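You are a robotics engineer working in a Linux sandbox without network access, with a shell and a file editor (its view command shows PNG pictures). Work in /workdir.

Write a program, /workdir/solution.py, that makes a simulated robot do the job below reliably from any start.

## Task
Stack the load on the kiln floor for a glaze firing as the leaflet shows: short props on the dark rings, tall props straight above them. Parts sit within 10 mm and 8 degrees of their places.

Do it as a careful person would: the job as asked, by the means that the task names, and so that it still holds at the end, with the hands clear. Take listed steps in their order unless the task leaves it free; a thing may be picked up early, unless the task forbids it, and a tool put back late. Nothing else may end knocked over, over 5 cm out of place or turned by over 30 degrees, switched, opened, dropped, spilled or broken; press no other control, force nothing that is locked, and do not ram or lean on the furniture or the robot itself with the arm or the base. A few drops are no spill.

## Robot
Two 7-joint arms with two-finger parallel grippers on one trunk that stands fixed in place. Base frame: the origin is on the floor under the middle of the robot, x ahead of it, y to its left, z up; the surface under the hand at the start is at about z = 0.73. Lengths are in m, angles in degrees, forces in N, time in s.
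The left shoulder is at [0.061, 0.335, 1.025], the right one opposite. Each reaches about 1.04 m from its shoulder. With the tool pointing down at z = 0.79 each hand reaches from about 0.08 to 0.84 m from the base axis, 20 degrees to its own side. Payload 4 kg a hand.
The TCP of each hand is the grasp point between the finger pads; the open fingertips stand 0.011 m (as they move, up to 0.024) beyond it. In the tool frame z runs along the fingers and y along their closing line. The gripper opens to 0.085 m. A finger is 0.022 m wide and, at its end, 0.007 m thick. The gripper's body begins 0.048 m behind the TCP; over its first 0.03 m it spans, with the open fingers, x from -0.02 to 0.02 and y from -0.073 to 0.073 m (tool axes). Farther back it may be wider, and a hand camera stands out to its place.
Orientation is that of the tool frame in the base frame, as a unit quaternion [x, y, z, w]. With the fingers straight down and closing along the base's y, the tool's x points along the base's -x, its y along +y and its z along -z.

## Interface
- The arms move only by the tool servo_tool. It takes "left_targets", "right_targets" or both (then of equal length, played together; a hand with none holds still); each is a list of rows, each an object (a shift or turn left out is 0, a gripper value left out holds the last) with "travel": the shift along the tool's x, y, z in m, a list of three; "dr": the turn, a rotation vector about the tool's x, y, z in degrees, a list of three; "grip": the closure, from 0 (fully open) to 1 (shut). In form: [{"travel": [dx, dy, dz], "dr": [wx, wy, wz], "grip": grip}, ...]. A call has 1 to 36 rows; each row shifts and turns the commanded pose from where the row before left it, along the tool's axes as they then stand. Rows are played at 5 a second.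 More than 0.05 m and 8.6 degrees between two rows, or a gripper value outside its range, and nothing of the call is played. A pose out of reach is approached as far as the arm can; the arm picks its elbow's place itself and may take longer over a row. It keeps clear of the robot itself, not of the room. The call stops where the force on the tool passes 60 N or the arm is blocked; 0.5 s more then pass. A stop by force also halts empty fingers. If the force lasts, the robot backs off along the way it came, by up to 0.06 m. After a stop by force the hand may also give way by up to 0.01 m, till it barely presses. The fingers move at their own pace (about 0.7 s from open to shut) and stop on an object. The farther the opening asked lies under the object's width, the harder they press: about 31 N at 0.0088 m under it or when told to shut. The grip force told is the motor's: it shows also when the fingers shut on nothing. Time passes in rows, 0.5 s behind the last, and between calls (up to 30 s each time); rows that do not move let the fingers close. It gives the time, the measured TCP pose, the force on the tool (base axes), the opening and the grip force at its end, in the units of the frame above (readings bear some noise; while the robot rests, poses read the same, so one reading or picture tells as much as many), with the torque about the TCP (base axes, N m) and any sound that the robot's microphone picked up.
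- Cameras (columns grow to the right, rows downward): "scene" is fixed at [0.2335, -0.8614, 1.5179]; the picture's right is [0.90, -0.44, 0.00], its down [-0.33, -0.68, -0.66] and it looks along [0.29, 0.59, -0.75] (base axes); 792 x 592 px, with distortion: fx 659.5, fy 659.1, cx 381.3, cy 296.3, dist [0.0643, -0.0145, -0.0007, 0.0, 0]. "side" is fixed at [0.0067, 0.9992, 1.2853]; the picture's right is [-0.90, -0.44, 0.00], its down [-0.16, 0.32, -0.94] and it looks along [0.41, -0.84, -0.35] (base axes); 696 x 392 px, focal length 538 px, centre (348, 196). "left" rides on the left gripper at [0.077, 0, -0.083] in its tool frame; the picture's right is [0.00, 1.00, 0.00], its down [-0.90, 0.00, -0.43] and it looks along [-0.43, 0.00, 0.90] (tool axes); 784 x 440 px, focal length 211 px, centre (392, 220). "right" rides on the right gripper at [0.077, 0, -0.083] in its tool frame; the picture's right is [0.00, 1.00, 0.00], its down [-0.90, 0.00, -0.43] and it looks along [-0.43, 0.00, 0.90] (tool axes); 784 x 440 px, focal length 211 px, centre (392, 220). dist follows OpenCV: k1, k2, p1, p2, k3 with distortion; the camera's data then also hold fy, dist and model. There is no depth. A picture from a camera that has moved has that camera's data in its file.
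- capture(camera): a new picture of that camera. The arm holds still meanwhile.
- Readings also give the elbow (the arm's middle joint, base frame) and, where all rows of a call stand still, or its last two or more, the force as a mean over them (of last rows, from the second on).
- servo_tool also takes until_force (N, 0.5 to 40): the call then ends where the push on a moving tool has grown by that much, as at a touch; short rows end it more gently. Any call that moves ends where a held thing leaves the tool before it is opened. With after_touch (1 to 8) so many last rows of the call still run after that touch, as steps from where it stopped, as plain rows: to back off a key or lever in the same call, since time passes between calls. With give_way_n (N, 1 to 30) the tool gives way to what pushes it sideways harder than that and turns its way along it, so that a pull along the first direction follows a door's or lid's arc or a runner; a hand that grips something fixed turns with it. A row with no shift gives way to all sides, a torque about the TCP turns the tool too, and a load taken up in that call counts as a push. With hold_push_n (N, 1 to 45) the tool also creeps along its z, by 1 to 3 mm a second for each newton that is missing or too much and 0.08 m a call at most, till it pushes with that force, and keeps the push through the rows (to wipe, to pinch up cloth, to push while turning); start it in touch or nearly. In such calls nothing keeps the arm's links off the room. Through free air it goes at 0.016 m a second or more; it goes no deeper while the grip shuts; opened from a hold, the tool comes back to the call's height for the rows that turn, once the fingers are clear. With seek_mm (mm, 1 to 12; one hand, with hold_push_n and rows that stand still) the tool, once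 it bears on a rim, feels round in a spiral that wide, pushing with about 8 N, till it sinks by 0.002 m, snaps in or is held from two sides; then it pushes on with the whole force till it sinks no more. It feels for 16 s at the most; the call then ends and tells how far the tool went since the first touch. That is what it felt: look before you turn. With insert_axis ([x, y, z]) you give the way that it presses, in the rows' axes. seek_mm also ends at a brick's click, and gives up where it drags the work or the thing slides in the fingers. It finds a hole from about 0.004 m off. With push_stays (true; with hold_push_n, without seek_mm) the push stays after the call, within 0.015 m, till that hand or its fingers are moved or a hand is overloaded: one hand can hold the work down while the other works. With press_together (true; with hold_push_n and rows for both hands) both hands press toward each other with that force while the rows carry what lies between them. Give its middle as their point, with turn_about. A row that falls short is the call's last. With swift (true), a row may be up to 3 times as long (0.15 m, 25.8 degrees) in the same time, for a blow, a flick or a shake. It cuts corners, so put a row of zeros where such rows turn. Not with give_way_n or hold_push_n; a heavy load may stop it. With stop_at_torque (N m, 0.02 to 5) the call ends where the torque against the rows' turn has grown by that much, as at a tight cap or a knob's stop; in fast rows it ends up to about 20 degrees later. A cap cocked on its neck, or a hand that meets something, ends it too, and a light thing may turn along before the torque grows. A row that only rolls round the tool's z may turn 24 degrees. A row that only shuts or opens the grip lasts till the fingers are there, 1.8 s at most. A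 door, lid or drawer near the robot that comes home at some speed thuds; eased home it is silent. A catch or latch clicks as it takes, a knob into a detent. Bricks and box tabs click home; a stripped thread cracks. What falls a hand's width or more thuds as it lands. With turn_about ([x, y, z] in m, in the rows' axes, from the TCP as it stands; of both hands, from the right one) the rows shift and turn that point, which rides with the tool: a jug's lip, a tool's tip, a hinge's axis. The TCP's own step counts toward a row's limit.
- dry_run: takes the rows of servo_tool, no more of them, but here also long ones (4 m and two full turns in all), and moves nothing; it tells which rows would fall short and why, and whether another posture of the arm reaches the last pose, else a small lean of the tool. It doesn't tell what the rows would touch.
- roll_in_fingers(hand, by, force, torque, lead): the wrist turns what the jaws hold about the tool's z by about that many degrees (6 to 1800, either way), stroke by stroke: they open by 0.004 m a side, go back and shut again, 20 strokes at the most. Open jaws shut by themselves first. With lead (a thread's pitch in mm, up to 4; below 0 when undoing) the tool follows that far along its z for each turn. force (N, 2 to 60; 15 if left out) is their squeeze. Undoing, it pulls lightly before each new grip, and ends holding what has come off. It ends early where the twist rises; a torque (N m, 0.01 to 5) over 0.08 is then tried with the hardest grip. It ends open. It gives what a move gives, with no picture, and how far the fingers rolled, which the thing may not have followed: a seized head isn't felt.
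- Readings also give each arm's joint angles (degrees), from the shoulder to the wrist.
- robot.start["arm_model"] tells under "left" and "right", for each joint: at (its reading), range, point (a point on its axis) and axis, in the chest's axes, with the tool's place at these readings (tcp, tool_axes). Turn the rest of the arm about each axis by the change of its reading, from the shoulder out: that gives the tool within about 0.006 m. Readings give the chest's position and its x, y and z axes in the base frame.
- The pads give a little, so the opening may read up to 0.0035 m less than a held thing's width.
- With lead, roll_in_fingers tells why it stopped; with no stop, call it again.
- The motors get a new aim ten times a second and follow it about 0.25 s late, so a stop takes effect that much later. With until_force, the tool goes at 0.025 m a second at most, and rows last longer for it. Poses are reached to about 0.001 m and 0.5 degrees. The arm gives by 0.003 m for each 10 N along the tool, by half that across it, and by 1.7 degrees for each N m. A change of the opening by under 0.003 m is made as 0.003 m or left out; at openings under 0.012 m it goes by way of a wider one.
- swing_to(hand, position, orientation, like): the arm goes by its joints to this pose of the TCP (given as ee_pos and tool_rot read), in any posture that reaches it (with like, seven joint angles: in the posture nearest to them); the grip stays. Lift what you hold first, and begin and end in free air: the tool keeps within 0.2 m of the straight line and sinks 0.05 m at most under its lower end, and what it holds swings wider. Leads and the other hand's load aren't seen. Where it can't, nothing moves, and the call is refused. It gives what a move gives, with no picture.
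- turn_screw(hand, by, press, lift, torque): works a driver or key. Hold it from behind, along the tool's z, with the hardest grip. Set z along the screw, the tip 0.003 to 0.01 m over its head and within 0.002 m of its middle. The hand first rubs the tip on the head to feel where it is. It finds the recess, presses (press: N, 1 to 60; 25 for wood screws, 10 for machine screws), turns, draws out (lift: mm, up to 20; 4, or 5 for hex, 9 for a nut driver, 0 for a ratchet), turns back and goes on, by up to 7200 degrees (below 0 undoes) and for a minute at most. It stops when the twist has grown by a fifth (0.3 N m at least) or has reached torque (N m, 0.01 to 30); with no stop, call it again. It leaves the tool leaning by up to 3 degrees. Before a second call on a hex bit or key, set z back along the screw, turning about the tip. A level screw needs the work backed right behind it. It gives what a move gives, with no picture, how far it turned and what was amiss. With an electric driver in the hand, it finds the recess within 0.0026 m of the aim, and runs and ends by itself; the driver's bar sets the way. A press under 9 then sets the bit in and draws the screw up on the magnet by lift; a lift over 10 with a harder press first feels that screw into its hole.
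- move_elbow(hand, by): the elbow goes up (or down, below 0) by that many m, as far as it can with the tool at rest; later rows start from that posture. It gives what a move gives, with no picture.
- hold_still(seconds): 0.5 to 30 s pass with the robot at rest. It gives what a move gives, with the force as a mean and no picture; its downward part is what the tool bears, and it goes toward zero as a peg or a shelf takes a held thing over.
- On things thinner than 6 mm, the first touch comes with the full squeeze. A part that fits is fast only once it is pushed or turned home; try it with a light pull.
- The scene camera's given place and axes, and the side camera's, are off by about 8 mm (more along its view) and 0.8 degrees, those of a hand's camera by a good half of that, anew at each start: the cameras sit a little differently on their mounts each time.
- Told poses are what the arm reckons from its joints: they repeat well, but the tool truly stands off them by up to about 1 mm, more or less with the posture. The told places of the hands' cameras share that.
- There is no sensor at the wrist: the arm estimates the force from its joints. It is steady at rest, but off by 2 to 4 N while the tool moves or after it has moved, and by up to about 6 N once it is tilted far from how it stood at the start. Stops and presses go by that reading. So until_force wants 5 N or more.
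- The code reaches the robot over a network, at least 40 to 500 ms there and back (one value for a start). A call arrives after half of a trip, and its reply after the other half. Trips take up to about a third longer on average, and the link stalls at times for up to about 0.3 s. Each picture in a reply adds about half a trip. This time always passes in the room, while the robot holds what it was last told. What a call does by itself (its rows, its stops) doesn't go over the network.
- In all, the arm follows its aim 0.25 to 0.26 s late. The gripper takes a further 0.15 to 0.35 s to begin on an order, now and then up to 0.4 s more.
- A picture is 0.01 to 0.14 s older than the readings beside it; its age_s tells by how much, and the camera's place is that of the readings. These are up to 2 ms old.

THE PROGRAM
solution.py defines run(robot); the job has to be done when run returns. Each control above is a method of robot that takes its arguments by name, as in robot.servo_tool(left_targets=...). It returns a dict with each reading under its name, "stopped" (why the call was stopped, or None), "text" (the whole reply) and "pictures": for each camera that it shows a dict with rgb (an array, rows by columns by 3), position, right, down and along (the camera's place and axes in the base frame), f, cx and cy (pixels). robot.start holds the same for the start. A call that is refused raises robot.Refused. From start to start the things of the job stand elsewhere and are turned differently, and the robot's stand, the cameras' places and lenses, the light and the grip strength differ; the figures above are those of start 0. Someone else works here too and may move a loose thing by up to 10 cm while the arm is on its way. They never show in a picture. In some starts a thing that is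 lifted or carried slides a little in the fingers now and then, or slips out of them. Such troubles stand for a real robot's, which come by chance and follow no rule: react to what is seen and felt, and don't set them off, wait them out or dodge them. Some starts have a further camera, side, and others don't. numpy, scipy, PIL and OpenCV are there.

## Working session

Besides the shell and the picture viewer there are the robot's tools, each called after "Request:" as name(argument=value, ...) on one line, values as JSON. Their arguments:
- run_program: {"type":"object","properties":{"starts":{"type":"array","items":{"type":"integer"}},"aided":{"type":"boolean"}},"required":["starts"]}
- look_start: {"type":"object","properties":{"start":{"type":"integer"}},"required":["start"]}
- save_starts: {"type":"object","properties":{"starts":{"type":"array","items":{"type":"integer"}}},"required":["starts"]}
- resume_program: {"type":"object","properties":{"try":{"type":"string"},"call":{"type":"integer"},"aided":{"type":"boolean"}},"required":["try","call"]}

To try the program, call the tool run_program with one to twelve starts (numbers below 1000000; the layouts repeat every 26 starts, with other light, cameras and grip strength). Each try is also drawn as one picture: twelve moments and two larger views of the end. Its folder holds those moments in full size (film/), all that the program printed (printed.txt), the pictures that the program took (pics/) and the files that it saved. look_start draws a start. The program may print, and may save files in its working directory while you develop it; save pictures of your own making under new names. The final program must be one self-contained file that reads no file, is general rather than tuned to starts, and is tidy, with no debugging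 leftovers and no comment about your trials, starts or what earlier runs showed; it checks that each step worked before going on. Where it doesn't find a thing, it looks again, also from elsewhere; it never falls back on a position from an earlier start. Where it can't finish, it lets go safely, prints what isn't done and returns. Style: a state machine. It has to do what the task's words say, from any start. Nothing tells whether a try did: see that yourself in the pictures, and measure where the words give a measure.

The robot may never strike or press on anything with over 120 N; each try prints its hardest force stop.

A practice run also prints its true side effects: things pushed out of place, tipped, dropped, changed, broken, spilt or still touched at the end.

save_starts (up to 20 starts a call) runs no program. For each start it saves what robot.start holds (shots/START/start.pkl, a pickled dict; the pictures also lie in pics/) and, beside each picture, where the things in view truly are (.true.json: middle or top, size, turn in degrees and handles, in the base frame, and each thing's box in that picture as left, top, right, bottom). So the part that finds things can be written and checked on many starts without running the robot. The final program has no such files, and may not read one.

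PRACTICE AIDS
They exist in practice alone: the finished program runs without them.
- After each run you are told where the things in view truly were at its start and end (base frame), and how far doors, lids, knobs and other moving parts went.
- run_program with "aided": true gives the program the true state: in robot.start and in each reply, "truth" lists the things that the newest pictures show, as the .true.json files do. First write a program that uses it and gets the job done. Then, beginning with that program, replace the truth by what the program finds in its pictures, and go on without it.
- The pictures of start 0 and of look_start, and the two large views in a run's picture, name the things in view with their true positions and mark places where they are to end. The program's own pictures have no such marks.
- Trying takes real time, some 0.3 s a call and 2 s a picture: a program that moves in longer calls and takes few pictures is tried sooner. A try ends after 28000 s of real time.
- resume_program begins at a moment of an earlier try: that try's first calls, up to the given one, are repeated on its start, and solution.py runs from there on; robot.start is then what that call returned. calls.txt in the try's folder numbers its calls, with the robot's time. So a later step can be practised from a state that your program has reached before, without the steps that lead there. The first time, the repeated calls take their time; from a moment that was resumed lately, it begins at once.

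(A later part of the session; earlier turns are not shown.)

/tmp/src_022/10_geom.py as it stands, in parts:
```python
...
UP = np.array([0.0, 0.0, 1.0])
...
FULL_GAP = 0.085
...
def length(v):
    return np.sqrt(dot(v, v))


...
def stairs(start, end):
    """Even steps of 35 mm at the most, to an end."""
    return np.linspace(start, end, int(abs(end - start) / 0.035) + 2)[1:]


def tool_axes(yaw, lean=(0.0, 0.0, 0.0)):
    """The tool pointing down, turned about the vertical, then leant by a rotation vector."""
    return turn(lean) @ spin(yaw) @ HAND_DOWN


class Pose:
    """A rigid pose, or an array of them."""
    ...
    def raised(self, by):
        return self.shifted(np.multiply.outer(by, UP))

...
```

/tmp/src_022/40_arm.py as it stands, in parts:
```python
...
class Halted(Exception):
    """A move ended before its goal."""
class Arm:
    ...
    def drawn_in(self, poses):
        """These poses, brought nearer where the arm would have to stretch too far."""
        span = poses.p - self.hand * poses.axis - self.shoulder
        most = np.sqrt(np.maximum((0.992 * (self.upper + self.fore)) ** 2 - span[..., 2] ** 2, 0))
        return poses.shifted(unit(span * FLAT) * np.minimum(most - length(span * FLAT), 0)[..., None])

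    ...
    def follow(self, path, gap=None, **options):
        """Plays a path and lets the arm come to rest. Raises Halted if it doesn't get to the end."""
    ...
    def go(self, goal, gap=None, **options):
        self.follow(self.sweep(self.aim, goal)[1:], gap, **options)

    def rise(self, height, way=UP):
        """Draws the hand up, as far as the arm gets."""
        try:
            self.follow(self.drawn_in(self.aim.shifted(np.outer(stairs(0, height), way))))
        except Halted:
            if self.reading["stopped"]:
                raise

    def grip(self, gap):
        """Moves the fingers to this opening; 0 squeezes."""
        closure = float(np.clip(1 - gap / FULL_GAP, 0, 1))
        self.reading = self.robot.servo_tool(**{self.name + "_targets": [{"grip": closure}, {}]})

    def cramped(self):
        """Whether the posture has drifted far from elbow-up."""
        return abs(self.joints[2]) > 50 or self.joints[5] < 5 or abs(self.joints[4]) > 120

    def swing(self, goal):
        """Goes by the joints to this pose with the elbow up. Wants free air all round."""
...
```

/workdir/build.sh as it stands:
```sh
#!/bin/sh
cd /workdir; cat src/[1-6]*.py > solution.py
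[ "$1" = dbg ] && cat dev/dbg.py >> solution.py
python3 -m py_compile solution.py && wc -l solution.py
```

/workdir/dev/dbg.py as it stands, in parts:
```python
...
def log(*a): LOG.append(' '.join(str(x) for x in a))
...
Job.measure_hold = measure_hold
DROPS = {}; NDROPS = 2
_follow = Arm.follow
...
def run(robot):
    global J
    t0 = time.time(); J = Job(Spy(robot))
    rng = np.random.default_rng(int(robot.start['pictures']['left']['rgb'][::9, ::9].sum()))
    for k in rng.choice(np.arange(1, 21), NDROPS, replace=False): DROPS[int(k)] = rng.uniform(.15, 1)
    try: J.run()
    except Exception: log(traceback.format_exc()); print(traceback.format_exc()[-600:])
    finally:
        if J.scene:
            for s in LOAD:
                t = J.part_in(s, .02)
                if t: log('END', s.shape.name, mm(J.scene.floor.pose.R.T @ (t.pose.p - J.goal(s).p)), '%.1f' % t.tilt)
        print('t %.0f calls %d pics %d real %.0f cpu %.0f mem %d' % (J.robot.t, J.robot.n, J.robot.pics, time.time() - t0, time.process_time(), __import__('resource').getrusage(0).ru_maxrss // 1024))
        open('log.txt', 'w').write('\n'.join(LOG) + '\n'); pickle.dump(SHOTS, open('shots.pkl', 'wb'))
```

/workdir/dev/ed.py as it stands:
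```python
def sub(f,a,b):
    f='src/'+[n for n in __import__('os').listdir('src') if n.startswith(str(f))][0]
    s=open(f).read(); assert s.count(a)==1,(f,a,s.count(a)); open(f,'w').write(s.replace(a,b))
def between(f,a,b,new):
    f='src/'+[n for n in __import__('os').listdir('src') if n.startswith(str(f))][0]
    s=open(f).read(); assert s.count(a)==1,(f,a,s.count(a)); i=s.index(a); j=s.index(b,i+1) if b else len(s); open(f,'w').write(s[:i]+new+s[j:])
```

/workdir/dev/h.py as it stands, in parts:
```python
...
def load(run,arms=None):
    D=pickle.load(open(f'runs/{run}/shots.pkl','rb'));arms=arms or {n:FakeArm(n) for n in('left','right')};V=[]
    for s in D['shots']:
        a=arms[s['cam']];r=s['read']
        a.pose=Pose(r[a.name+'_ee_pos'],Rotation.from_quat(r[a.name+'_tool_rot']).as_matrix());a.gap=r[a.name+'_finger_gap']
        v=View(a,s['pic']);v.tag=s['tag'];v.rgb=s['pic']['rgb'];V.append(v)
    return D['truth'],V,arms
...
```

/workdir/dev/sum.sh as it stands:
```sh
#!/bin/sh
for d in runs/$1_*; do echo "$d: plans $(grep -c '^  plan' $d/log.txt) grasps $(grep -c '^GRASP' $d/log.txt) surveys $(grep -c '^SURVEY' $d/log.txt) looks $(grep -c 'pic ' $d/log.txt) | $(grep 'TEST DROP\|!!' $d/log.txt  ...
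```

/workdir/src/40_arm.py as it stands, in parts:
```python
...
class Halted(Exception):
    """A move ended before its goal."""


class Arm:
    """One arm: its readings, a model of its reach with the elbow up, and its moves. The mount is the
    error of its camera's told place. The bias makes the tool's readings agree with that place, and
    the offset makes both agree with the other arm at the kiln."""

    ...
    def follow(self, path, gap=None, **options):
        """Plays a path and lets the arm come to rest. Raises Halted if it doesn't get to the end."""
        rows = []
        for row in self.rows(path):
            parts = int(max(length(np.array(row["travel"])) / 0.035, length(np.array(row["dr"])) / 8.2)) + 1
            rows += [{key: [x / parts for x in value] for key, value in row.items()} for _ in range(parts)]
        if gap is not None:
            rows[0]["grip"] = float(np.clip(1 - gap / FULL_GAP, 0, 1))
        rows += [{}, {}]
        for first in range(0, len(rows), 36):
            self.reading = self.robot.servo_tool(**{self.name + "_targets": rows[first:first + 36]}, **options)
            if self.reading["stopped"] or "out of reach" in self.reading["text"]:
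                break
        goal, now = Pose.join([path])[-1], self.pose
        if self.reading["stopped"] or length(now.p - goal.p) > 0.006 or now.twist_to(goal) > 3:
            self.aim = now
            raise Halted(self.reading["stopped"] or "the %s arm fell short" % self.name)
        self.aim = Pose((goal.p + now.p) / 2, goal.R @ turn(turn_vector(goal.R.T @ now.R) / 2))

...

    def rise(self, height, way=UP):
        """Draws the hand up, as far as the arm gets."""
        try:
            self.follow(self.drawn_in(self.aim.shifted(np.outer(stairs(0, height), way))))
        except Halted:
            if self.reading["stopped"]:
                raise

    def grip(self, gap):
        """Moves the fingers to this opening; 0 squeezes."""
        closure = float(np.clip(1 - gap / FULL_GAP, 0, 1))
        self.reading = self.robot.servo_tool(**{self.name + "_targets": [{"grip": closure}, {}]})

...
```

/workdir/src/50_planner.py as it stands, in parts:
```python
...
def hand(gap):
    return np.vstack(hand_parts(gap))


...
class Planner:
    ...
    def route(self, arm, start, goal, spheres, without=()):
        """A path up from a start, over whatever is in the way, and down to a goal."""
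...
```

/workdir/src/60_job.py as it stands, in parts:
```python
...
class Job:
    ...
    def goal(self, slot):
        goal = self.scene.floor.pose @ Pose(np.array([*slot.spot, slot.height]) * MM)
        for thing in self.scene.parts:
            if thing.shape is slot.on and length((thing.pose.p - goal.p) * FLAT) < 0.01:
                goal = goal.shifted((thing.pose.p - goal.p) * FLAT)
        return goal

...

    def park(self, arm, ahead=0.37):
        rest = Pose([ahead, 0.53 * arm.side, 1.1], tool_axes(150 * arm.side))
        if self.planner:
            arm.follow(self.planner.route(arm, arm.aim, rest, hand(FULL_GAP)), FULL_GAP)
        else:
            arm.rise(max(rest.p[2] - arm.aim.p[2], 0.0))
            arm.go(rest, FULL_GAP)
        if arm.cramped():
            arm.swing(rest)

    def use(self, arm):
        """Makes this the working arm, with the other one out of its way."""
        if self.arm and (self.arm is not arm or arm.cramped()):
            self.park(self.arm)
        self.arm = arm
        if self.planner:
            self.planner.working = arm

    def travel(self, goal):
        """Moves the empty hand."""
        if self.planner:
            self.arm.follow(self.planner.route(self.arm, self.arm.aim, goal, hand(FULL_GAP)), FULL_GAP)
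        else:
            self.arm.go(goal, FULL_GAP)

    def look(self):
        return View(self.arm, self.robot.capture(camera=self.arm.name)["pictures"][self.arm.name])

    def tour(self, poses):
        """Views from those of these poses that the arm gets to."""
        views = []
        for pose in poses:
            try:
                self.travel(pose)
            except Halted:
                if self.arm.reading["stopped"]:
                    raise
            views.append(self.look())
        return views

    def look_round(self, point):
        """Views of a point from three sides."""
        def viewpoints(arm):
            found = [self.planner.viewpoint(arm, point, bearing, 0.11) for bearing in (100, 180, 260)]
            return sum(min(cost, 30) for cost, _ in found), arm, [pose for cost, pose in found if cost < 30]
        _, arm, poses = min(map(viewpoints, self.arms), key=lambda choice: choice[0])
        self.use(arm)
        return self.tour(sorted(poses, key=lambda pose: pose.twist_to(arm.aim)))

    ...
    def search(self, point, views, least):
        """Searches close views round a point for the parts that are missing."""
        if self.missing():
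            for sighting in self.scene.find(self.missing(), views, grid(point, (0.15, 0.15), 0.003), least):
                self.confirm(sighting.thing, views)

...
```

```bash
cd /workdir; python3 - <<'E'
exec(open('dev/ed.py').read())
sub(40,'''    """A move ended before its goal."""

''','''    """A move ended before its goal."""


class FellShort(Halted):
    """It ended so for want of reach, with nothing touched."""

''')
sub(40,'''            raise Halted(self.reading["stopped"] or "the %s arm fell short" % self.name)''','''            raise Halted(self.reading["stopped"]) if self.reading["stopped"] else FellShort("the %s arm fell short" % self.name)''')
between(40,'    def rise(self, height, way=UP):','    def grip(self, gap):','''    def rise(self, height):
        """Draws the hand up, as far as the arm gets."""
        if height > 0:
            with contextlib.suppress(FellShort):
                self.follow(self.drawn_in(self.aim.raised(stairs(0, height))))

''')
between(60,'    def park(self, arm, ahead=0.37):','    def use(self, arm):','''    def park(self, arm, ahead=0.37):
        """Takes an empty hand up and out to its own side."""
        rest = Pose([ahead, 0.53 * arm.side, 1.1], tool_axes(150 * arm.side))
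        if not self.planner:
            arm.rise(rest.p[2] - arm.aim.p[2])
        self.travel(arm, rest)
        if arm.cramped() or length(arm.aim.p - rest.p) > 0.05:
            arm.rise(rest.p[2] - arm.aim.p[2])
            arm.swing(rest)

''')
between(60,'    def travel(self, goal):','    def look(self):','''    def travel(self, arm, goal):
        """Moves an empty hand, as far as the arm gets."""
        with contextlib.suppress(FellShort):
            if self.planner:
                arm.follow(self.planner.route(arm, arm.aim, goal, hand(FULL_GAP)), FULL_GAP)
            else:
                arm.go(goal, FULL_GAP)

''')
between(60,'    def tour(self, poses):','    def look_round(self, point):','''    def tour(self, poses):
        """Views from these poses."""
        views = []
        for pose in poses:
            self.travel(self.arm, pose)
            views.append(self.look())
        return views

''')
E
grep -n "rise(" src/*.py; grep -B14 -A12 "isn't between" runs/024_start70/log.txt | grep -v "    pic" | cut -c1-170; python3 dev/t4.py 2>&1 | cut -c1-170
```

```text
src/40_arm.py:131:    def rise(self, height):
src/60_job.py:133:            arm.rise(rest.p[2] - arm.aim.p[2])
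src/60_job.py:136:            arm.rise(rest.p[2] - arm.aim.p[2])
src/60_job.py:436:        arm.rise(0.015)
src/60_job.py:506:        self.arm.rise(0.07)
src/60_job.py:520:            arm.rise(0.02)
src/60_job.py:532:        arm.rise(0.08)
src/60_job.py:546:            arm.rise(0.08)
CHECK t=245 call 110
      fit recheck short prop q 0.75/0.89 shown 1.0 moved [-1.0,-0.6,0.0] 0.0  err[0.7,-0.6,0.3] tilt 0/0
INSPECT t=246 call 112
CHOOSE t=246 call 112
  plan cone pack [321.2,88.4,756.8] tilt 0 right  [379.6,-51.1,785.8] cost 3.1+3.6 lean 15/15 open 24/16 ease 51/46
APPROACH t=246 call 114
      fit recheck cone pack q 0.56/0.59 shown 1.0 moved [0.0,0.3,0.0] 0.6  err[0.2,-0.4,0.8] tilt 0/0 dyaw -0.9
      fit recheck cone pack q 0.58/0.27 shown 0.8 moved [-0.0,0.4,0.0] 0.2  err[0.2,0.0,0.8] tilt 0/0 dyaw -0.7
GRASP t=254 call 118
      fit grasp cone pack q 0.30/0.00 shown 0.2 moved [-0.2,-0.8,0.0] 1.3  err[-0.0,-0.8,0.8] tilt 0/0 dyaw 0.5
  !! Halted the cone pack isn't between the fingers
RECOVER t=257 call 120
INSPECT t=259 call 121
      fit review cone pack q 0.66/0.87 shown 3.0 moved [0.0,-0.6,-0.7] 1.2  err[0.2,-0.6,0.2] tilt 1/0 dyaw -0.2
      fit <genexpr> cone pack q 0.65/0.88 shown 3.0 moved [0.0,-0.0,0.0] 0.0  err[0.2,-0.6,0.8] tilt 0/0 dyaw -0.2
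      fit <genexpr> cone pack q 0.53/0.87 shown 3.0 moved [-0.8,-0.1,0.0] 0.6  err[-0.5,-0.7,0.8] tilt 0/0 dyaw -179.5
      fit review jar q 0.84/0.97 shown 3.0 moved [0.2,-0.0,0.1] 0.8  err[0.2,-0.7,0.4] tilt 1/0
      fit review short prop q 0.77/0.97 shown 2.5 moved [-0.2,1.5,-0.6] 1.8  err[0.9,-0.1,-0.2] tilt 2/0
INSPECT t=273 call 127
CHOOSE t=273 call 127
008_start1 True clutter 1346 t 2 16 missing [] minq cone pack:0.51/0.65 short prop:0.55/0.80 short prop:0.55/0.76
    salt dish [0.33, 0.483, 0.752] err [-3.6  0.   1.3] tilt 174/0 yaw 0 q 0.67/0.92
    cone pack [0.215, 0.341, 0.756] err [-1.1 -2.7  1.4] tilt 0/0 yaw 4 q 0.51/0.65
008_start3 True clutter 885 t 2 15 missing [] minq tall prop:0.59/0.97 cup:0.61/0.93 cone pack:0.61/0.81
012_start2 True clutter 929 t 2 14 missing [] minq cone pack:0.54/0.86 vase:0.61/0.97 cup:0.63/0.93
012_start4 True clutter 1433 t 2 13 missing [] minq cone pack:0.56/0.75 lid:0.70/1.00 batt:0.72/0.90
012_start6 True clutter 1142 t 2 14 missing [] minq cone pack:0.59/0.85 cup:0.62/0.95 tall prop:0.64/0.88
012_start8 True clutter 1073 t 2 16 missing [] minq cone pack:0.58/0.88 vase:0.69/0.96 batt:0.74/0.81
012_start9 True clutter 1135 t 2 15 missing [] minq cone pack:0.57/0.92 tall prop:0.58/0.96 vase:0.64/0.99
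012_start11 True clutter 831 t 2 15 missing [] minq cone pack:0.61/0.72 tall prop:0.62/0.93 tall prop:0.66/0.96
012_start13 True clutter 1083 t 2 15 missing ['tall prop'] minq cone pack:0.47/0.85 tall prop:0.60/0.96 vase:0.64/0.89
    tall kiln prop [0.641, -0.223, 0.743] err [-113.9 -169.6   19.4] tilt 0/90 yaw 0 q 0.60/0.96
012_start15 True clutter 986 t 2 16 missing [] minq cone pack:0.56/0.84 short prop:0.64/0.85 tall prop:0.70/0.97
012_start16 True clutter 969 t 2 16 missing [] minq cone pack:0.58/0.78 vase:0.66/0.95 short prop:0.70/0.92
012_start20 True clutter 1122 t 2 15 missing [] minq cone pack:0.67/0.87 vase:0.67/0.97 cup:0.75/0.92
```

```bash
cd /workdir; sed -i 's/NDROPS = 2/NDROPS = 3/' dev/dbg.py; python3 - <<'E'
s=open('dev/dbg.py').read()
s=s.replace("    for k in rng.choice(np.arange(1, 21), NDROPS, replace=False): DROPS[int(k)] = rng.uniform(.15, 1)\n","    for k in rng.choice(np.arange(1, 21), min(NDROPS, 2), replace=False): DROPS[int(k)] = rng.uniform(.15, 1)\n    for k in rng.choice(np.arange(1, 23), max(NDROPS - 2, 0), replace=False): DROPS.setdefault(int(k), rng.uniform(.15, 1))\n")
open('dev/dbg.py','w').write(s)
E
./build.sh dbg
```

```text
1887 solution.py
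```

Request:
run_program(starts=[65,69,74,75,76,77,78,79], aided=true)

```text
start 65: the program ran to its end; ended at 1244 s after 550 calls; force stops 0; side effects: none; picture: runs/025_start65/film.png
truly, at the start (base frame, m): kiln floor middle [0.463, 0.05, 0.761], turned -90.0 degrees; short kiln prop middle [0.439, 0.479, 0.743], turned -180.0 degrees; short kiln prop middle [0.382, 0.449, 0.76], turned 42.0 degrees; short kiln prop middle [0.282, 0.292, 0.76], turned 176.0 degrees; vented kiln batt middle [0.505, 0.305, 0.751], turned -90.0 degrees; tall kiln prop middle [0.528, -0.392, 0.761], turned -5.0 degrees; tall kiln prop middle [0.439, -0.325, 0.77], turned -27.0 degrees; tall kiln prop middle [0.641, -0.224, 0.743], turned -94.0 degrees; vented kiln batt middle [0.505, -0.205, 0.751], turned -90.0 degrees; salt dish middle [0.318, 0.412, 0.752], turned 179.0 degrees; small tumbler middle [0.421, -0.417, 0.755], turned 3.0 degrees; salt dish middle [0.38, 0.325, 0.752], turned -90.0 degrees; small tumbler middle [0.34, -0.199, 0.764], turned 52.0 degrees; cone pack middle [0.269, -0.007, 0.756], turned -151.0 degrees; egg cup middle [0.342, -0.312, 0.76], turned -21.0 degrees; little jar middle [0.38, 0.24, 0.76], turned -90.0 degrees
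truly, at the end (base frame, m): kiln floor middle [0.463, 0.05, 0.761], turned -90.0 degrees; short kiln prop middle [0.517, 0.051, 0.805], turned 16.0 degrees; short kiln prop middle [0.424, 0.001, 0.805], turned -89.0 degrees; short kiln prop middle [0.425, 0.12, 0.805], turned -153.0 degrees; vented kiln batt middle [0.473, 0.082, 0.83], turned -94.0 degrees; tall kiln prop middle [0.257, 0.039, 0.752], turned 22.0 degrees; tall kiln prop middle [0.49, 0.304, 0.77], turned -73.0 degrees; tall kiln prop middle [0.325, -0.207, 0.77], turned 97.0 degrees; vented kiln batt middle [0.442, -0.064, 0.793], turned -94.0 degrees; salt dish middle [0.499, -0.009, 0.797], turned -135.0 degrees; small tumbler middle [0.325, -0.026, 0.764], turned 5.0 degrees; salt dish middle [0.5, 0.109, 0.797], turned 164.0 degrees; small tumbler middle [0.311, 0.065, 0.764], turned -150.0 degrees; cone pack middle [0.429, 0.049, 0.801], turned -90.0 degrees; egg cup middle [0.395, -0.266, 0.758], turned 7.0 degrees; little jar middle [0.38, 0.24, 0.76], turned -90.0 degrees
test drop tumbler
Halted in CARRY: test drop
test drop batt
Halted in CARRY: test drop
test drop egg cup
Halted in CARRY: test drop
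Halted in SET_DOWN: stopped in row 3 (right hand): the force on the tool changed by as much as was asked; the commanded pose now lies on the row's line, as far along as the tool got
Can't go on: no way to get the batt into its place
Not done: step 4 batt, step 5 tall prop, step 5 tall prop, step 5 tall prop, step 6 egg cup, step 6 tumbler, step 6 tumbler, step 7 batt, step 8 cup, step 8 disc, step 8 jar, step 9 vase, step 9 lid
t 1244 calls 550 pics 202 real 856 cpu 81 mem 303

start 69: the program ran to its end; ended at 634 s after 283 calls; force stops 0; side effects: none; picture: runs/025_start69/film.png
truly, at the start (base frame, m): kiln floor middle [0.413, 0.05, 0.761], turned -90.0 degrees; short kiln prop middle [0.212, 0.403, 0.76], turned 119.0 degrees; short kiln prop middle [0.27, 0.37, 0.76], turned -146.0 degrees; short kiln prop middle [0.25, 0.29, 0.76], turned -90.0 degrees; vented kiln batt middle [0.455, 0.305, 0.751], turned -90.0 degrees; tall kiln prop middle [0.338, -0.399, 0.761], turned 134.0 degrees; tall kiln prop middle [0.257, -0.407, 0.761], turned 170.0 degrees; tall kiln prop middle [0.411, -0.404, 0.761], turned -94.0 degrees; vented kiln batt middle [0.455, -0.205, 0.751], turned -90.0 degrees; salt dish middle [0.318, 0.429, 0.752], turned 76.0 degrees; small tumbler middle [0.33, -0.305, 0.764], turned -90.0 degrees; salt dish middle [0.391, 0.43, 0.752], turned 77.0 degrees; small tumbler middle [0.35, -0.239, 0.764], turned 125.0 degrees; cone pack middle [0.225, 0.233, 0.756], turned -31.0 degrees; egg cup middle [0.347, -0.158, 0.76], turned -97.0 degrees; little jar middle [0.33, 0.24, 0.76], turned -90.0 degrees
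truly, at the end (base frame, m): kiln floor middle [0.413, 0.05, 0.761], turned -90.0 degrees; short kiln prop middle [0.468, 0.05, 0.805], turned -7.0 degrees; short kiln prop middle [0.373, -0.015, 0.805], turned 48.0 degrees; short kiln prop middle [0.374, 0.116, 0.805], turned -122.0 degrees; vented kiln batt middle [0.455, 0.305, 0.751], turned -90.0 degrees; tall kiln prop middle [0.338, -0.399, 0.761], turned 134.0 degrees; tall kiln prop middle [0.257, -0.407, 0.761], turned 170.0 degrees; tall kiln prop middle [0.411, -0.404, 0.761], turned -94.0 degrees; vented kiln batt middle [0.455, -0.205, 0.751], turned -90.0 degrees; salt dish middle [0.318, 0.429, 0.752], turned 76.0 degrees; small tumbler middle [0.33, -0.305, 0.764], turned -90.0 degrees; salt dish middle [0.391, 0.43, 0.752], turned 77.0 degrees; small tumbler middle [0.35, -0.239, 0.764], turned 125.0 degrees; cone pack middle [0.431, -0.1, 0.754], turned 76.0 degrees; egg cup middle [0.347, -0.158, 0.76], turned -97.0 degrees; little jar middle [0.33, 0.24, 0.76], turned -90.0 degrees
test drop cone pack
Halted in CARRY: test drop
test drop cone pack
Halted in CARRY: test drop
Can't go on: too many tries at finding cone pack
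Not done: step 3 cone pack, step 3 salt dish, step 3 salt dish, step 4 batt, step 5 tall prop, step 5 tall prop, step 5 tall prop, step 6 egg cup, step 6 tumbler, step 6 tumbler, step 7 batt, step 8 cup, step 8 disc, step 8 jar, step 9 vase, step 9 lid
t 634 calls 283 pics 107 real 477 cpu 75 mem 303

start 74: the program ran to its end; ended at 849 s after 480 calls; force stops 0; side effects: none; picture: runs/025_start74/film.png
truly, at the start (base frame, m): kiln floor middle [0.563, -0.05, 0.761], turned -90.0 degrees; short kiln prop middle [0.586, 0.339, 0.76], turned 56.0 degrees; short kiln prop middle [0.515, 0.342, 0.76], turned -100.0 degrees; short kiln prop middle [0.38, 0.175, 0.76], turned -75.0 degrees; vented kiln batt middle [0.605, 0.205, 0.751], turned -90.0 degrees; tall kiln prop middle [0.589, -0.448, 0.77], turned -24.0 degrees; tall kiln prop middle [0.461, -0.501, 0.761], turned -27.0 degrees; tall kiln prop middle [0.412, -0.275, 0.77], turned 156.0 degrees; vented kiln batt middle [0.605, -0.305, 0.751], turned -90.0 degrees; salt dish middle [0.446, 0.328, 0.752], turned -170.0 degrees; small tumbler middle [0.415, -0.391, 0.764], turned -84.0 degrees; salt dish middle [0.48, 0.225, 0.752], turned -90.0 degrees; small tumbler middle [0.48, -0.33, 0.764], turned -90.0 degrees; cone pack middle [0.425, 0.114, 0.756], turned 70.0 degrees; egg cup middle [0.501, -0.222, 0.76], turned 25.0 degrees; little jar middle [0.48, 0.14, 0.76], turned -90.0 degrees
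truly, at the end (base frame, m): kiln floor middle [0.563, -0.05, 0.761], turned -90.0 degrees; short kiln prop middle [0.617, -0.049, 0.805], turned 117.0 degrees; short kiln prop middle [0.524, -0.116, 0.805], turned 124.0 degrees; short kiln prop middle [0.526, 0.016, 0.805], turned -13.0 degrees; vented kiln batt middle [0.569, -0.05, 0.83], turned -90.0 degrees; tall kiln prop middle [0.525, -0.116, 0.866], turned -38.0 degrees; tall kiln prop middle [0.619, -0.05, 0.866], turned 34.0 degrees; tall kiln prop middle [0.524, 0.015, 0.866], turned 51.0 degrees; vented kiln batt middle [0.572, -0.05, 0.901], turned -90.0 degrees; salt dish middle [0.599, -0.107, 0.797], turned -94.0 degrees; small tumbler middle [0.599, -0.105, 0.86], turned -31.0 degrees; salt dish middle [0.599, 0.009, 0.797], turned 135.0 degrees; small tumbler middle [0.598, 0.01, 0.86], turned -45.0 degrees; cone pack middle [0.53, -0.05, 0.801], turned -90.0 degrees; egg cup middle [0.527, -0.048, 0.856], turned -142.0 degrees; little jar middle [0.601, 0.008, 0.927], turned 150.0 degrees
test drop egg cup
Halted in CARRY: test drop
test drop tumbler
Halted in CARRY: test drop
The load is stacked.
t 849 calls 480 pics 171 real 648 cpu 60 mem 303

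start 75: the program ran to its end; ended at 1007 s after 525 calls; force stops 0; side effects: none; picture: runs/025_start75/film.png
truly, at the start (base frame, m): kiln floor middle [0.463, 0.05, 0.761], turned -90.0 degrees; short kiln prop middle [0.261, 0.44, 0.76], turned -108.0 degrees; short kiln prop middle [0.261, 0.364, 0.76], turned -179.0 degrees; short kiln prop middle [0.325, 0.088, 0.76], turned -106.0 degrees; vented kiln batt middle [0.505, 0.305, 0.751], turned -90.0 degrees; tall kiln prop middle [0.297, -0.387, 0.743], turned 0.0 degrees; tall kiln prop middle [0.364, -0.223, 0.77], turned 99.0 degrees; tall kiln prop middle [0.3, -0.19, 0.77], turned -90.0 degrees; vented kiln batt middle [0.505, -0.205, 0.751], turned -90.0 degrees; salt dish middle [0.335, 0.436, 0.752], turned 74.0 degrees; small tumbler middle [0.482, -0.402, 0.749], turned -174.0 degrees; salt dish middle [0.442, 0.459, 0.749], turned -11.0 degrees; small tumbler middle [0.381, -0.45, 0.755], turned 107.0 degrees; cone pack middle [0.276, 0.245, 0.756], turned -128.0 degrees; egg cup middle [0.394, -0.274, 0.76], turned 180.0 degrees; little jar middle [0.393, 0.232, 0.76], turned 102.0 degrees
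truly, at the end (base frame, m): kiln floor middle [0.463, 0.05, 0.761], turned -90.0 degrees; short kiln prop middle [0.518, 0.052, 0.805], turned 101.0 degrees; short kiln prop middle [0.424, -0.016, 0.805], turned 31.0 degrees; short kiln prop middle [0.424, 0.116, 0.805], turned 121.0 degrees; vented kiln batt middle [0.47, 0.051, 0.83], turned -90.0 degrees; tall kiln prop middle [0.519, 0.049, 0.866], turned 104.0 degrees; tall kiln prop middle [0.423, -0.016, 0.866], turned 159.0 degrees; tall kiln prop middle [0.423, 0.117, 0.866], turned -14.0 degrees; vented kiln batt middle [0.471, 0.05, 0.901], turned -90.0 degrees; salt dish middle [0.5, -0.007, 0.797], turned 112.0 degrees; small tumbler middle [0.498, -0.006, 0.86], turned 111.0 degrees; salt dish middle [0.498, 0.109, 0.797], turned 17.0 degrees; small tumbler middle [0.501, 0.107, 0.86], turned 76.0 degrees; cone pack middle [0.428, 0.049, 0.801], turned -90.0 degrees; egg cup middle [0.429, 0.051, 0.856], turned -135.0 degrees; little jar middle [0.499, 0.108, 0.927], turned 165.0 degrees
test drop short prop
Halted in CARRY: test drop
test drop tall prop
Halted in CARRY: test drop
test drop batt
Halted in CARRY: test drop
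The load is stacked.
t 1007 calls 525 pics 186 real 729 cpu 60 mem 302

start 76: the program ran to its end; ended at 1131 s after 606 calls; force stops 0; side effects: none; picture: runs/025_start76/film.png
truly, at the start (base frame, m): kiln floor middle [0.559, 0.056, 0.761], turned -90.0 degrees; short kiln prop middle [0.543, 0.436, 0.76], turned 155.0 degrees; short kiln prop middle [0.403, 0.435, 0.76], turned 12.0 degrees; short kiln prop middle [0.419, 0.289, 0.76], turned 69.0 degrees; vented kiln batt middle [0.602, 0.31, 0.751], turned -90.0 degrees; tall kiln prop middle [0.62, -0.318, 0.77], turned -46.0 degrees; tall kiln prop middle [0.394, -0.243, 0.77], turned -90.0 degrees; tall kiln prop middle [0.456, -0.145, 0.77], turned 83.0 degrees; vented kiln batt middle [0.599, -0.2, 0.751], turned -90.0 degrees; salt dish middle [0.481, 0.453, 0.752], turned 153.0 degrees; small tumbler middle [0.564, -0.389, 0.749], turned 0.0 degrees; salt dish middle [0.444, 0.372, 0.752], turned -33.0 degrees; small tumbler middle [0.459, -0.441, 0.755], turned 18.0 degrees; cone pack middle [0.381, 0.225, 0.756], turned 123.0 degrees; egg cup middle [0.463, -0.218, 0.76], turned 75.0 degrees; little jar middle [0.477, 0.246, 0.76], turned -90.0 degrees
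truly, at the end (base frame, m): kiln floor middle [0.559, 0.056, 0.761], turned -90.0 degrees; short kiln prop middle [0.519, -0.01, 0.805], turned -175.0 degrees; short kiln prop middle [0.614, 0.055, 0.805], turned -107.0 degrees; short kiln prop middle [0.519, 0.122, 0.805], turned -21.0 degrees; vented kiln batt middle [0.566, 0.056, 0.83], turned -90.0 degrees; tall kiln prop middle [0.612, 0.056, 0.866], turned 89.0 degrees; tall kiln prop middle [0.519, -0.009, 0.866], turned -31.0 degrees; tall kiln prop middle [0.52, 0.122, 0.866], turned 69.0 degrees; vented kiln batt middle [0.567, 0.056, 0.901], turned 90.0 degrees; salt dish middle [0.595, -0.003, 0.797], turned -102.0 degrees; small tumbler middle [0.594, -0.001, 0.86], turned -10.0 degrees; salt dish middle [0.593, 0.113, 0.797], turned -169.0 degrees; small tumbler middle [0.595, 0.113, 0.86], turned -44.0 degrees; cone pack middle [0.525, 0.055, 0.801], turned -90.0 degrees; egg cup middle [0.524, 0.055, 0.856], turned -165.0 degrees; little jar middle [0.594, 0.113, 0.927], turned 60.0 degrees
test drop short prop
Halted in CARRY: test drop
test drop tumbler
Halted in CARRY: test drop
test drop cup
Halted in CARRY: test drop
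The load is stacked.
t 1130 calls 606 pics 218 real 823 cpu 85 mem 303

start 77: the program ran to its end; ended at 1266 s after 655 calls; force stops 0; side effects: none; picture: runs/025_start77/film.png
truly, at the start (base frame, m): kiln floor middle [0.462, 0.0, 0.761], turned -89.0 degrees; short kiln prop middle [0.256, 0.351, 0.76], turned -36.0 degrees; short kiln prop middle [0.488, 0.395, 0.76], turned -102.0 degrees; short kiln prop middle [0.296, 0.238, 0.76], turned -89.0 degrees; vented kiln batt middle [0.501, 0.256, 0.751], turned -89.0 degrees; tall kiln prop middle [0.395, -0.373, 0.77], turned -160.0 degrees; tall kiln prop middle [0.307, -0.4, 0.77], turned -82.0 degrees; tall kiln prop middle [0.322, -0.445, 0.761], turned -171.0 degrees; vented kiln batt middle [0.507, -0.254, 0.751], turned -89.0 degrees; salt dish middle [0.352, 0.258, 0.752], turned -82.0 degrees; small tumbler middle [0.459, -0.395, 0.764], turned 102.0 degrees; salt dish middle [0.434, 0.388, 0.752], turned 6.0 degrees; small tumbler middle [0.368, -0.178, 0.764], turned -155.0 degrees; cone pack middle [0.297, 0.168, 0.756], turned -89.0 degrees; egg cup middle [0.301, -0.239, 0.76], turned 134.0 degrees; little jar middle [0.37, 0.168, 0.76], turned 118.0 degrees
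truly, at the end (base frame, m): kiln floor middle [0.462, 0.0, 0.761], turned -89.0 degrees; short kiln prop middle [0.423, -0.066, 0.805], turned -33.0 degrees; short kiln prop middle [0.517, 0.001, 0.805], turned -101.0 degrees; short kiln prop middle [0.424, 0.065, 0.805], turned -178.0 degrees; vented kiln batt middle [0.47, 0.0, 0.83], turned -90.0 degrees; tall kiln prop middle [0.422, 0.063, 0.866], turned 66.0 degrees; tall kiln prop middle [0.424, -0.067, 0.866], turned -27.0 degrees; tall kiln prop middle [0.517, 0.001, 0.866], turned -130.0 degrees; vented kiln batt middle [0.47, 0.0, 0.901], turned -90.0 degrees; salt dish middle [0.497, 0.059, 0.797], turned -35.0 degrees; small tumbler middle [0.499, -0.057, 0.86], turned 2.0 degrees; salt dish middle [0.499, -0.057, 0.797], turned -67.0 degrees; small tumbler middle [0.497, 0.058, 0.86], turned -20.0 degrees; cone pack middle [0.428, -0.001, 0.801], turned -89.0 degrees; egg cup middle [0.428, -0.001, 0.856], turned 92.0 degrees; little jar middle [0.497, 0.058, 0.927], turned 60.0 degrees
test drop short prop
Halted in CARRY: test drop
test drop tall prop
Halted in CARRY: test drop
test drop batt
Halted in CARRY: test drop
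The load is stacked.
t 1266 calls 655 pics 230 real 1009 cpu 161 mem 302

start 78: the program ran to its end; ended at 766 s after 298 calls; force stops 0; side effects: kiln prop01 broken; picture: runs/025_start78/film.png
truly, at the start (base frame, m): kiln floor middle [0.563, -0.1, 0.761], turned -90.0 degrees; short kiln prop middle [0.595, 0.281, 0.76], turned 114.0 degrees; short kiln prop middle [0.5, 0.277, 0.76], turned 127.0 degrees; short kiln prop middle [0.599, 0.043, 0.76], turned 8.0 degrees; vented kiln batt middle [0.605, 0.155, 0.751], turned -90.0 degrees; tall kiln prop middle [0.443, -0.616, 0.761], turned -114.0 degrees; tall kiln prop middle [0.409, -0.357, 0.77], turned 71.0 degrees; tall kiln prop middle [0.684, -0.519, 0.761], turned 37.0 degrees; vented kiln batt middle [0.605, -0.355, 0.751], turned -90.0 degrees; salt dish middle [0.416, 0.295, 0.752], turned -89.0 degrees; small tumbler middle [0.394, -0.479, 0.764], turned 40.0 degrees; salt dish middle [0.486, 0.193, 0.752], turned 13.0 degrees; small tumbler middle [0.48, -0.38, 0.764], turned -90.0 degrees; cone pack middle [0.39, 0.091, 0.756], turned -156.0 degrees; egg cup middle [0.469, -0.286, 0.76], turned -46.0 degrees; little jar middle [0.48, 0.09, 0.76], turned -90.0 degrees
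truly, at the end (base frame, m): kiln floor middle [0.563, -0.1, 0.761], turned -90.0 degrees; short kiln prop middle [0.524, -0.165, 0.805], turned 24.0 degrees; short kiln prop middle [-7.811, 11.31, -60.015], turned -164.0 degrees; short kiln prop middle [0.523, -0.034, 0.805], turned -81.0 degrees; vented kiln batt middle [0.605, 0.155, 0.751], turned -90.0 degrees; tall kiln prop middle [0.443, -0.616, 0.761], turned -114.0 degrees; tall kiln prop middle [0.409, -0.357, 0.77], turned 71.0 degrees; tall kiln prop middle [0.684, -0.519, 0.761], turned 37.0 degrees; vented kiln batt middle [0.605, -0.355, 0.751], turned -90.0 degrees; salt dish middle [0.416, 0.295, 0.752], turned -89.0 degrees; small tumbler middle [0.394, -0.479, 0.764], turned 40.0 degrees; salt dish middle [0.486, 0.193, 0.752], turned 13.0 degrees; small tumbler middle [0.48, -0.38, 0.764], turned -90.0 degrees; cone pack middle [0.39, 0.091, 0.756], turned -156.0 degrees; egg cup middle [0.469, -0.286, 0.76], turned -46.0 degrees; little jar middle [0.48, 0.09, 0.76], turned -90.0 degrees
test drop short prop
Halted in CARRY: test drop
Can't go on: too many tries at finding short prop
Not done: step 2 short prop, step 3 cone pack, step 3 salt dish, step 3 salt dish, step 4 batt, step 5 tall prop, step 5 tall prop, step 5 tall prop, step 6 egg cup, step 6 tumbler, step 6 tumbler, step 7 batt, step 8 cup, step 8 disc, step 8 jar, step 9 vase, step 9 lid
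t 766 calls 298 pics 129 real 472 cpu 46 mem 302

start 79: the program ran to its end; ended at 1310 s after 669 calls; force stops 0; side effects: none; picture: runs/025_start79/film.png
truly, at the start (base frame, m): kiln floor middle [0.414, 0.074, 0.761], turned 6.0 degrees; short kiln prop middle [0.405, 0.486, 0.76], turned -112.0 degrees; short kiln prop middle [0.362, 0.375, 0.76], turned -98.0 degrees; short kiln prop middle [0.273, 0.32, 0.76], turned 10.0 degrees; vented kiln batt middle [0.455, 0.355, 0.751], turned -90.0 degrees; tall kiln prop middle [0.268, -0.188, 0.77], turned 166.0 degrees; tall kiln prop middle [0.245, -0.382, 0.761], turned -138.0 degrees; tall kiln prop middle [0.25, -0.14, 0.77], turned -90.0 degrees; vented kiln batt middle [0.455, -0.155, 0.751], turned -90.0 degrees; salt dish middle [0.33, 0.483, 0.752], turned 127.0 degrees; small tumbler middle [0.377, -0.344, 0.755], turned -136.0 degrees; salt dish middle [0.209, 0.46, 0.752], turned -177.0 degrees; small tumbler middle [0.333, -0.227, 0.764], turned 68.0 degrees; cone pack middle [0.215, 0.341, 0.756], turned 120.0 degrees; egg cup middle [0.35, -0.121, 0.76], turned 158.0 degrees; little jar middle [0.33, 0.29, 0.76], turned -90.0 degrees
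truly, at the end (base frame, m): kiln floor middle [0.414, 0.074, 0.761], turned 6.0 degrees; short kiln prop middle [0.409, 0.13, 0.805], turned 160.0 degrees; short kiln prop middle [0.484, 0.043, 0.805], turned 133.0 degrees; short kiln prop middle [0.353, 0.028, 0.805], turned 48.0 degrees; vented kiln batt middle [0.414, 0.082, 0.901], turned -174.0 degrees; tall kiln prop middle [0.484, 0.043, 0.866], turned -158.0 degrees; tall kiln prop middle [0.407, 0.128, 0.866], turned 174.0 degrees; tall kiln prop middle [0.352, 0.029, 0.866], turned -68.0 degrees; vented kiln batt middle [0.414, 0.083, 0.83], turned -174.0 degrees; salt dish middle [0.353, 0.104, 0.797], turned 134.0 degrees; small tumbler middle [0.353, 0.104, 0.86], turned 36.0 degrees; salt dish middle [0.468, 0.115, 0.797], turned 172.0 degrees; small tumbler middle [0.468, 0.116, 0.86], turned -59.0 degrees; cone pack middle [0.416, 0.04, 0.801], turned 6.0 degrees; egg cup middle [0.417, 0.04, 0.856], turned -45.0 degrees; little jar middle [0.351, 0.105, 0.927], turned 69.0 degrees
test drop tumbler
Halted in CARRY: test drop
test drop tumbler
Halted in CARRY: test drop
test drop lid
Halted in CARRY: test drop
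Halted in CARRY: stopped in row 7 (right hand): the held thing left the tool; the commanded pose is now the measured one
The load is stacked.
t 1310 calls 669 pics 237 real 954 cpu 74 mem 302
```

```bash
cd /workdir; dev/sum.sh 025 | cut -c1-330; python3 - <<'E'
import pickle,cv2,glob,os,numpy as np
def pics(d):
    return sorted((f for f in glob.glob(d+'/pics/*.png') if not os.path.basename(f).startswith('000_')),key=lambda f:int(os.path.basename(f).split('_')[0]))
import re
rows=[]
for s,last in ((69,True),(78,True),(65,None)):
    L=open('runs/025_start%d/log.txt'%s).read()
    fs=pics('runs/025_start%d'%s)
    if last: k=int(re.search(r'pic (\d+)',L[L.rindex('TEST DROP'):]).group(1))
    else: k=len(fs)-3
    S=pickle.load(open('runs/025_start%d/shots.pkl'%s,'rb'))
    print(s,k,[q for q in S[k+1]['truth'] if q['name']=='cone pack' and s==69])
    rows.append(np.hstack([cv2.resize(cv2.imread(fs[i])[30:350,232:552],(420,420),interpolation=cv2.INTER_CUBIC) for i in range(k,k+3)]))
cv2.imwrite('view/a.png',np.vstack(rows))
E
```

```text
runs/025_start65: plans 22 grasps 21 surveys 2 looks 202 | TEST DROP tumbler [495.3,-33.3,925.3];TEST DROP batt [488.0,-88.3,949.2];TEST DROP egg cup [410.2,-24.1,940.2];!! Halted stopped in row 3 (right hand): the force on the tool changed by;!! Stuck no way to get the batt into its place;
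runs/025_start69: plans 13 grasps 7 surveys 5 looks 107 | TEST DROP cone pack [316.7,123.0,878.1];TEST DROP cone pack [436.8,-60.9,861.0];!! Stuck too many tries at finding cone pack;
runs/025_start74: plans 23 grasps 22 surveys 1 looks 171 | TEST DROP egg cup [501.6,-206.6,886.4];TEST DROP tumbler [512.6,-239.9,839.6];
runs/025_start75: plans 24 grasps 23 surveys 1 looks 186 | TEST DROP short prop [516.3,48.2,852.0];TEST DROP tall prop [334.0,-102.6,832.6];TEST DROP batt [501.5,-186.3,817.5];
runs/025_start76: plans 28 grasps 26 surveys 1 looks 218 | TEST DROP short prop [424.8,280.5,840.4];TEST DROP tumbler [533.9,-80.5,948.3];TEST DROP cup [485.5,55.0,970.1];
runs/025_start77: plans 34 grasps 30 surveys 1 looks 230 | TEST DROP short prop [353.2,122.4,851.1];TEST DROP tall prop [321.8,-367.1,866.8];TEST DROP batt [491.3,-136.4,949.0];
runs/025_start78: plans 4 grasps 3 surveys 7 looks 129 | TEST DROP short prop [457.5,97.1,852.1];!! Stuck too many tries at finding short prop;
runs/025_start79: plans 29 grasps 26 surveys 4 looks 237 | TEST DROP tumbler [345.6,-15.5,970.1];TEST DROP tumbler [471.4,103.0,918.3];TEST DROP lid [343.7,113.5,1023.7];!! Halted stopped in row 7 (right hand): the held thing left the tool; th;
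69 65 [{'name': 'cone pack', 'centre': [0.431, -0.1, 0.754], 'size': [0.044, 0.02, 0.035], 'yaw': 76.0, 'tilt': 117, 'foot_top_z': [0.728, 0.779]}]
78 39 []
65 199 []
```

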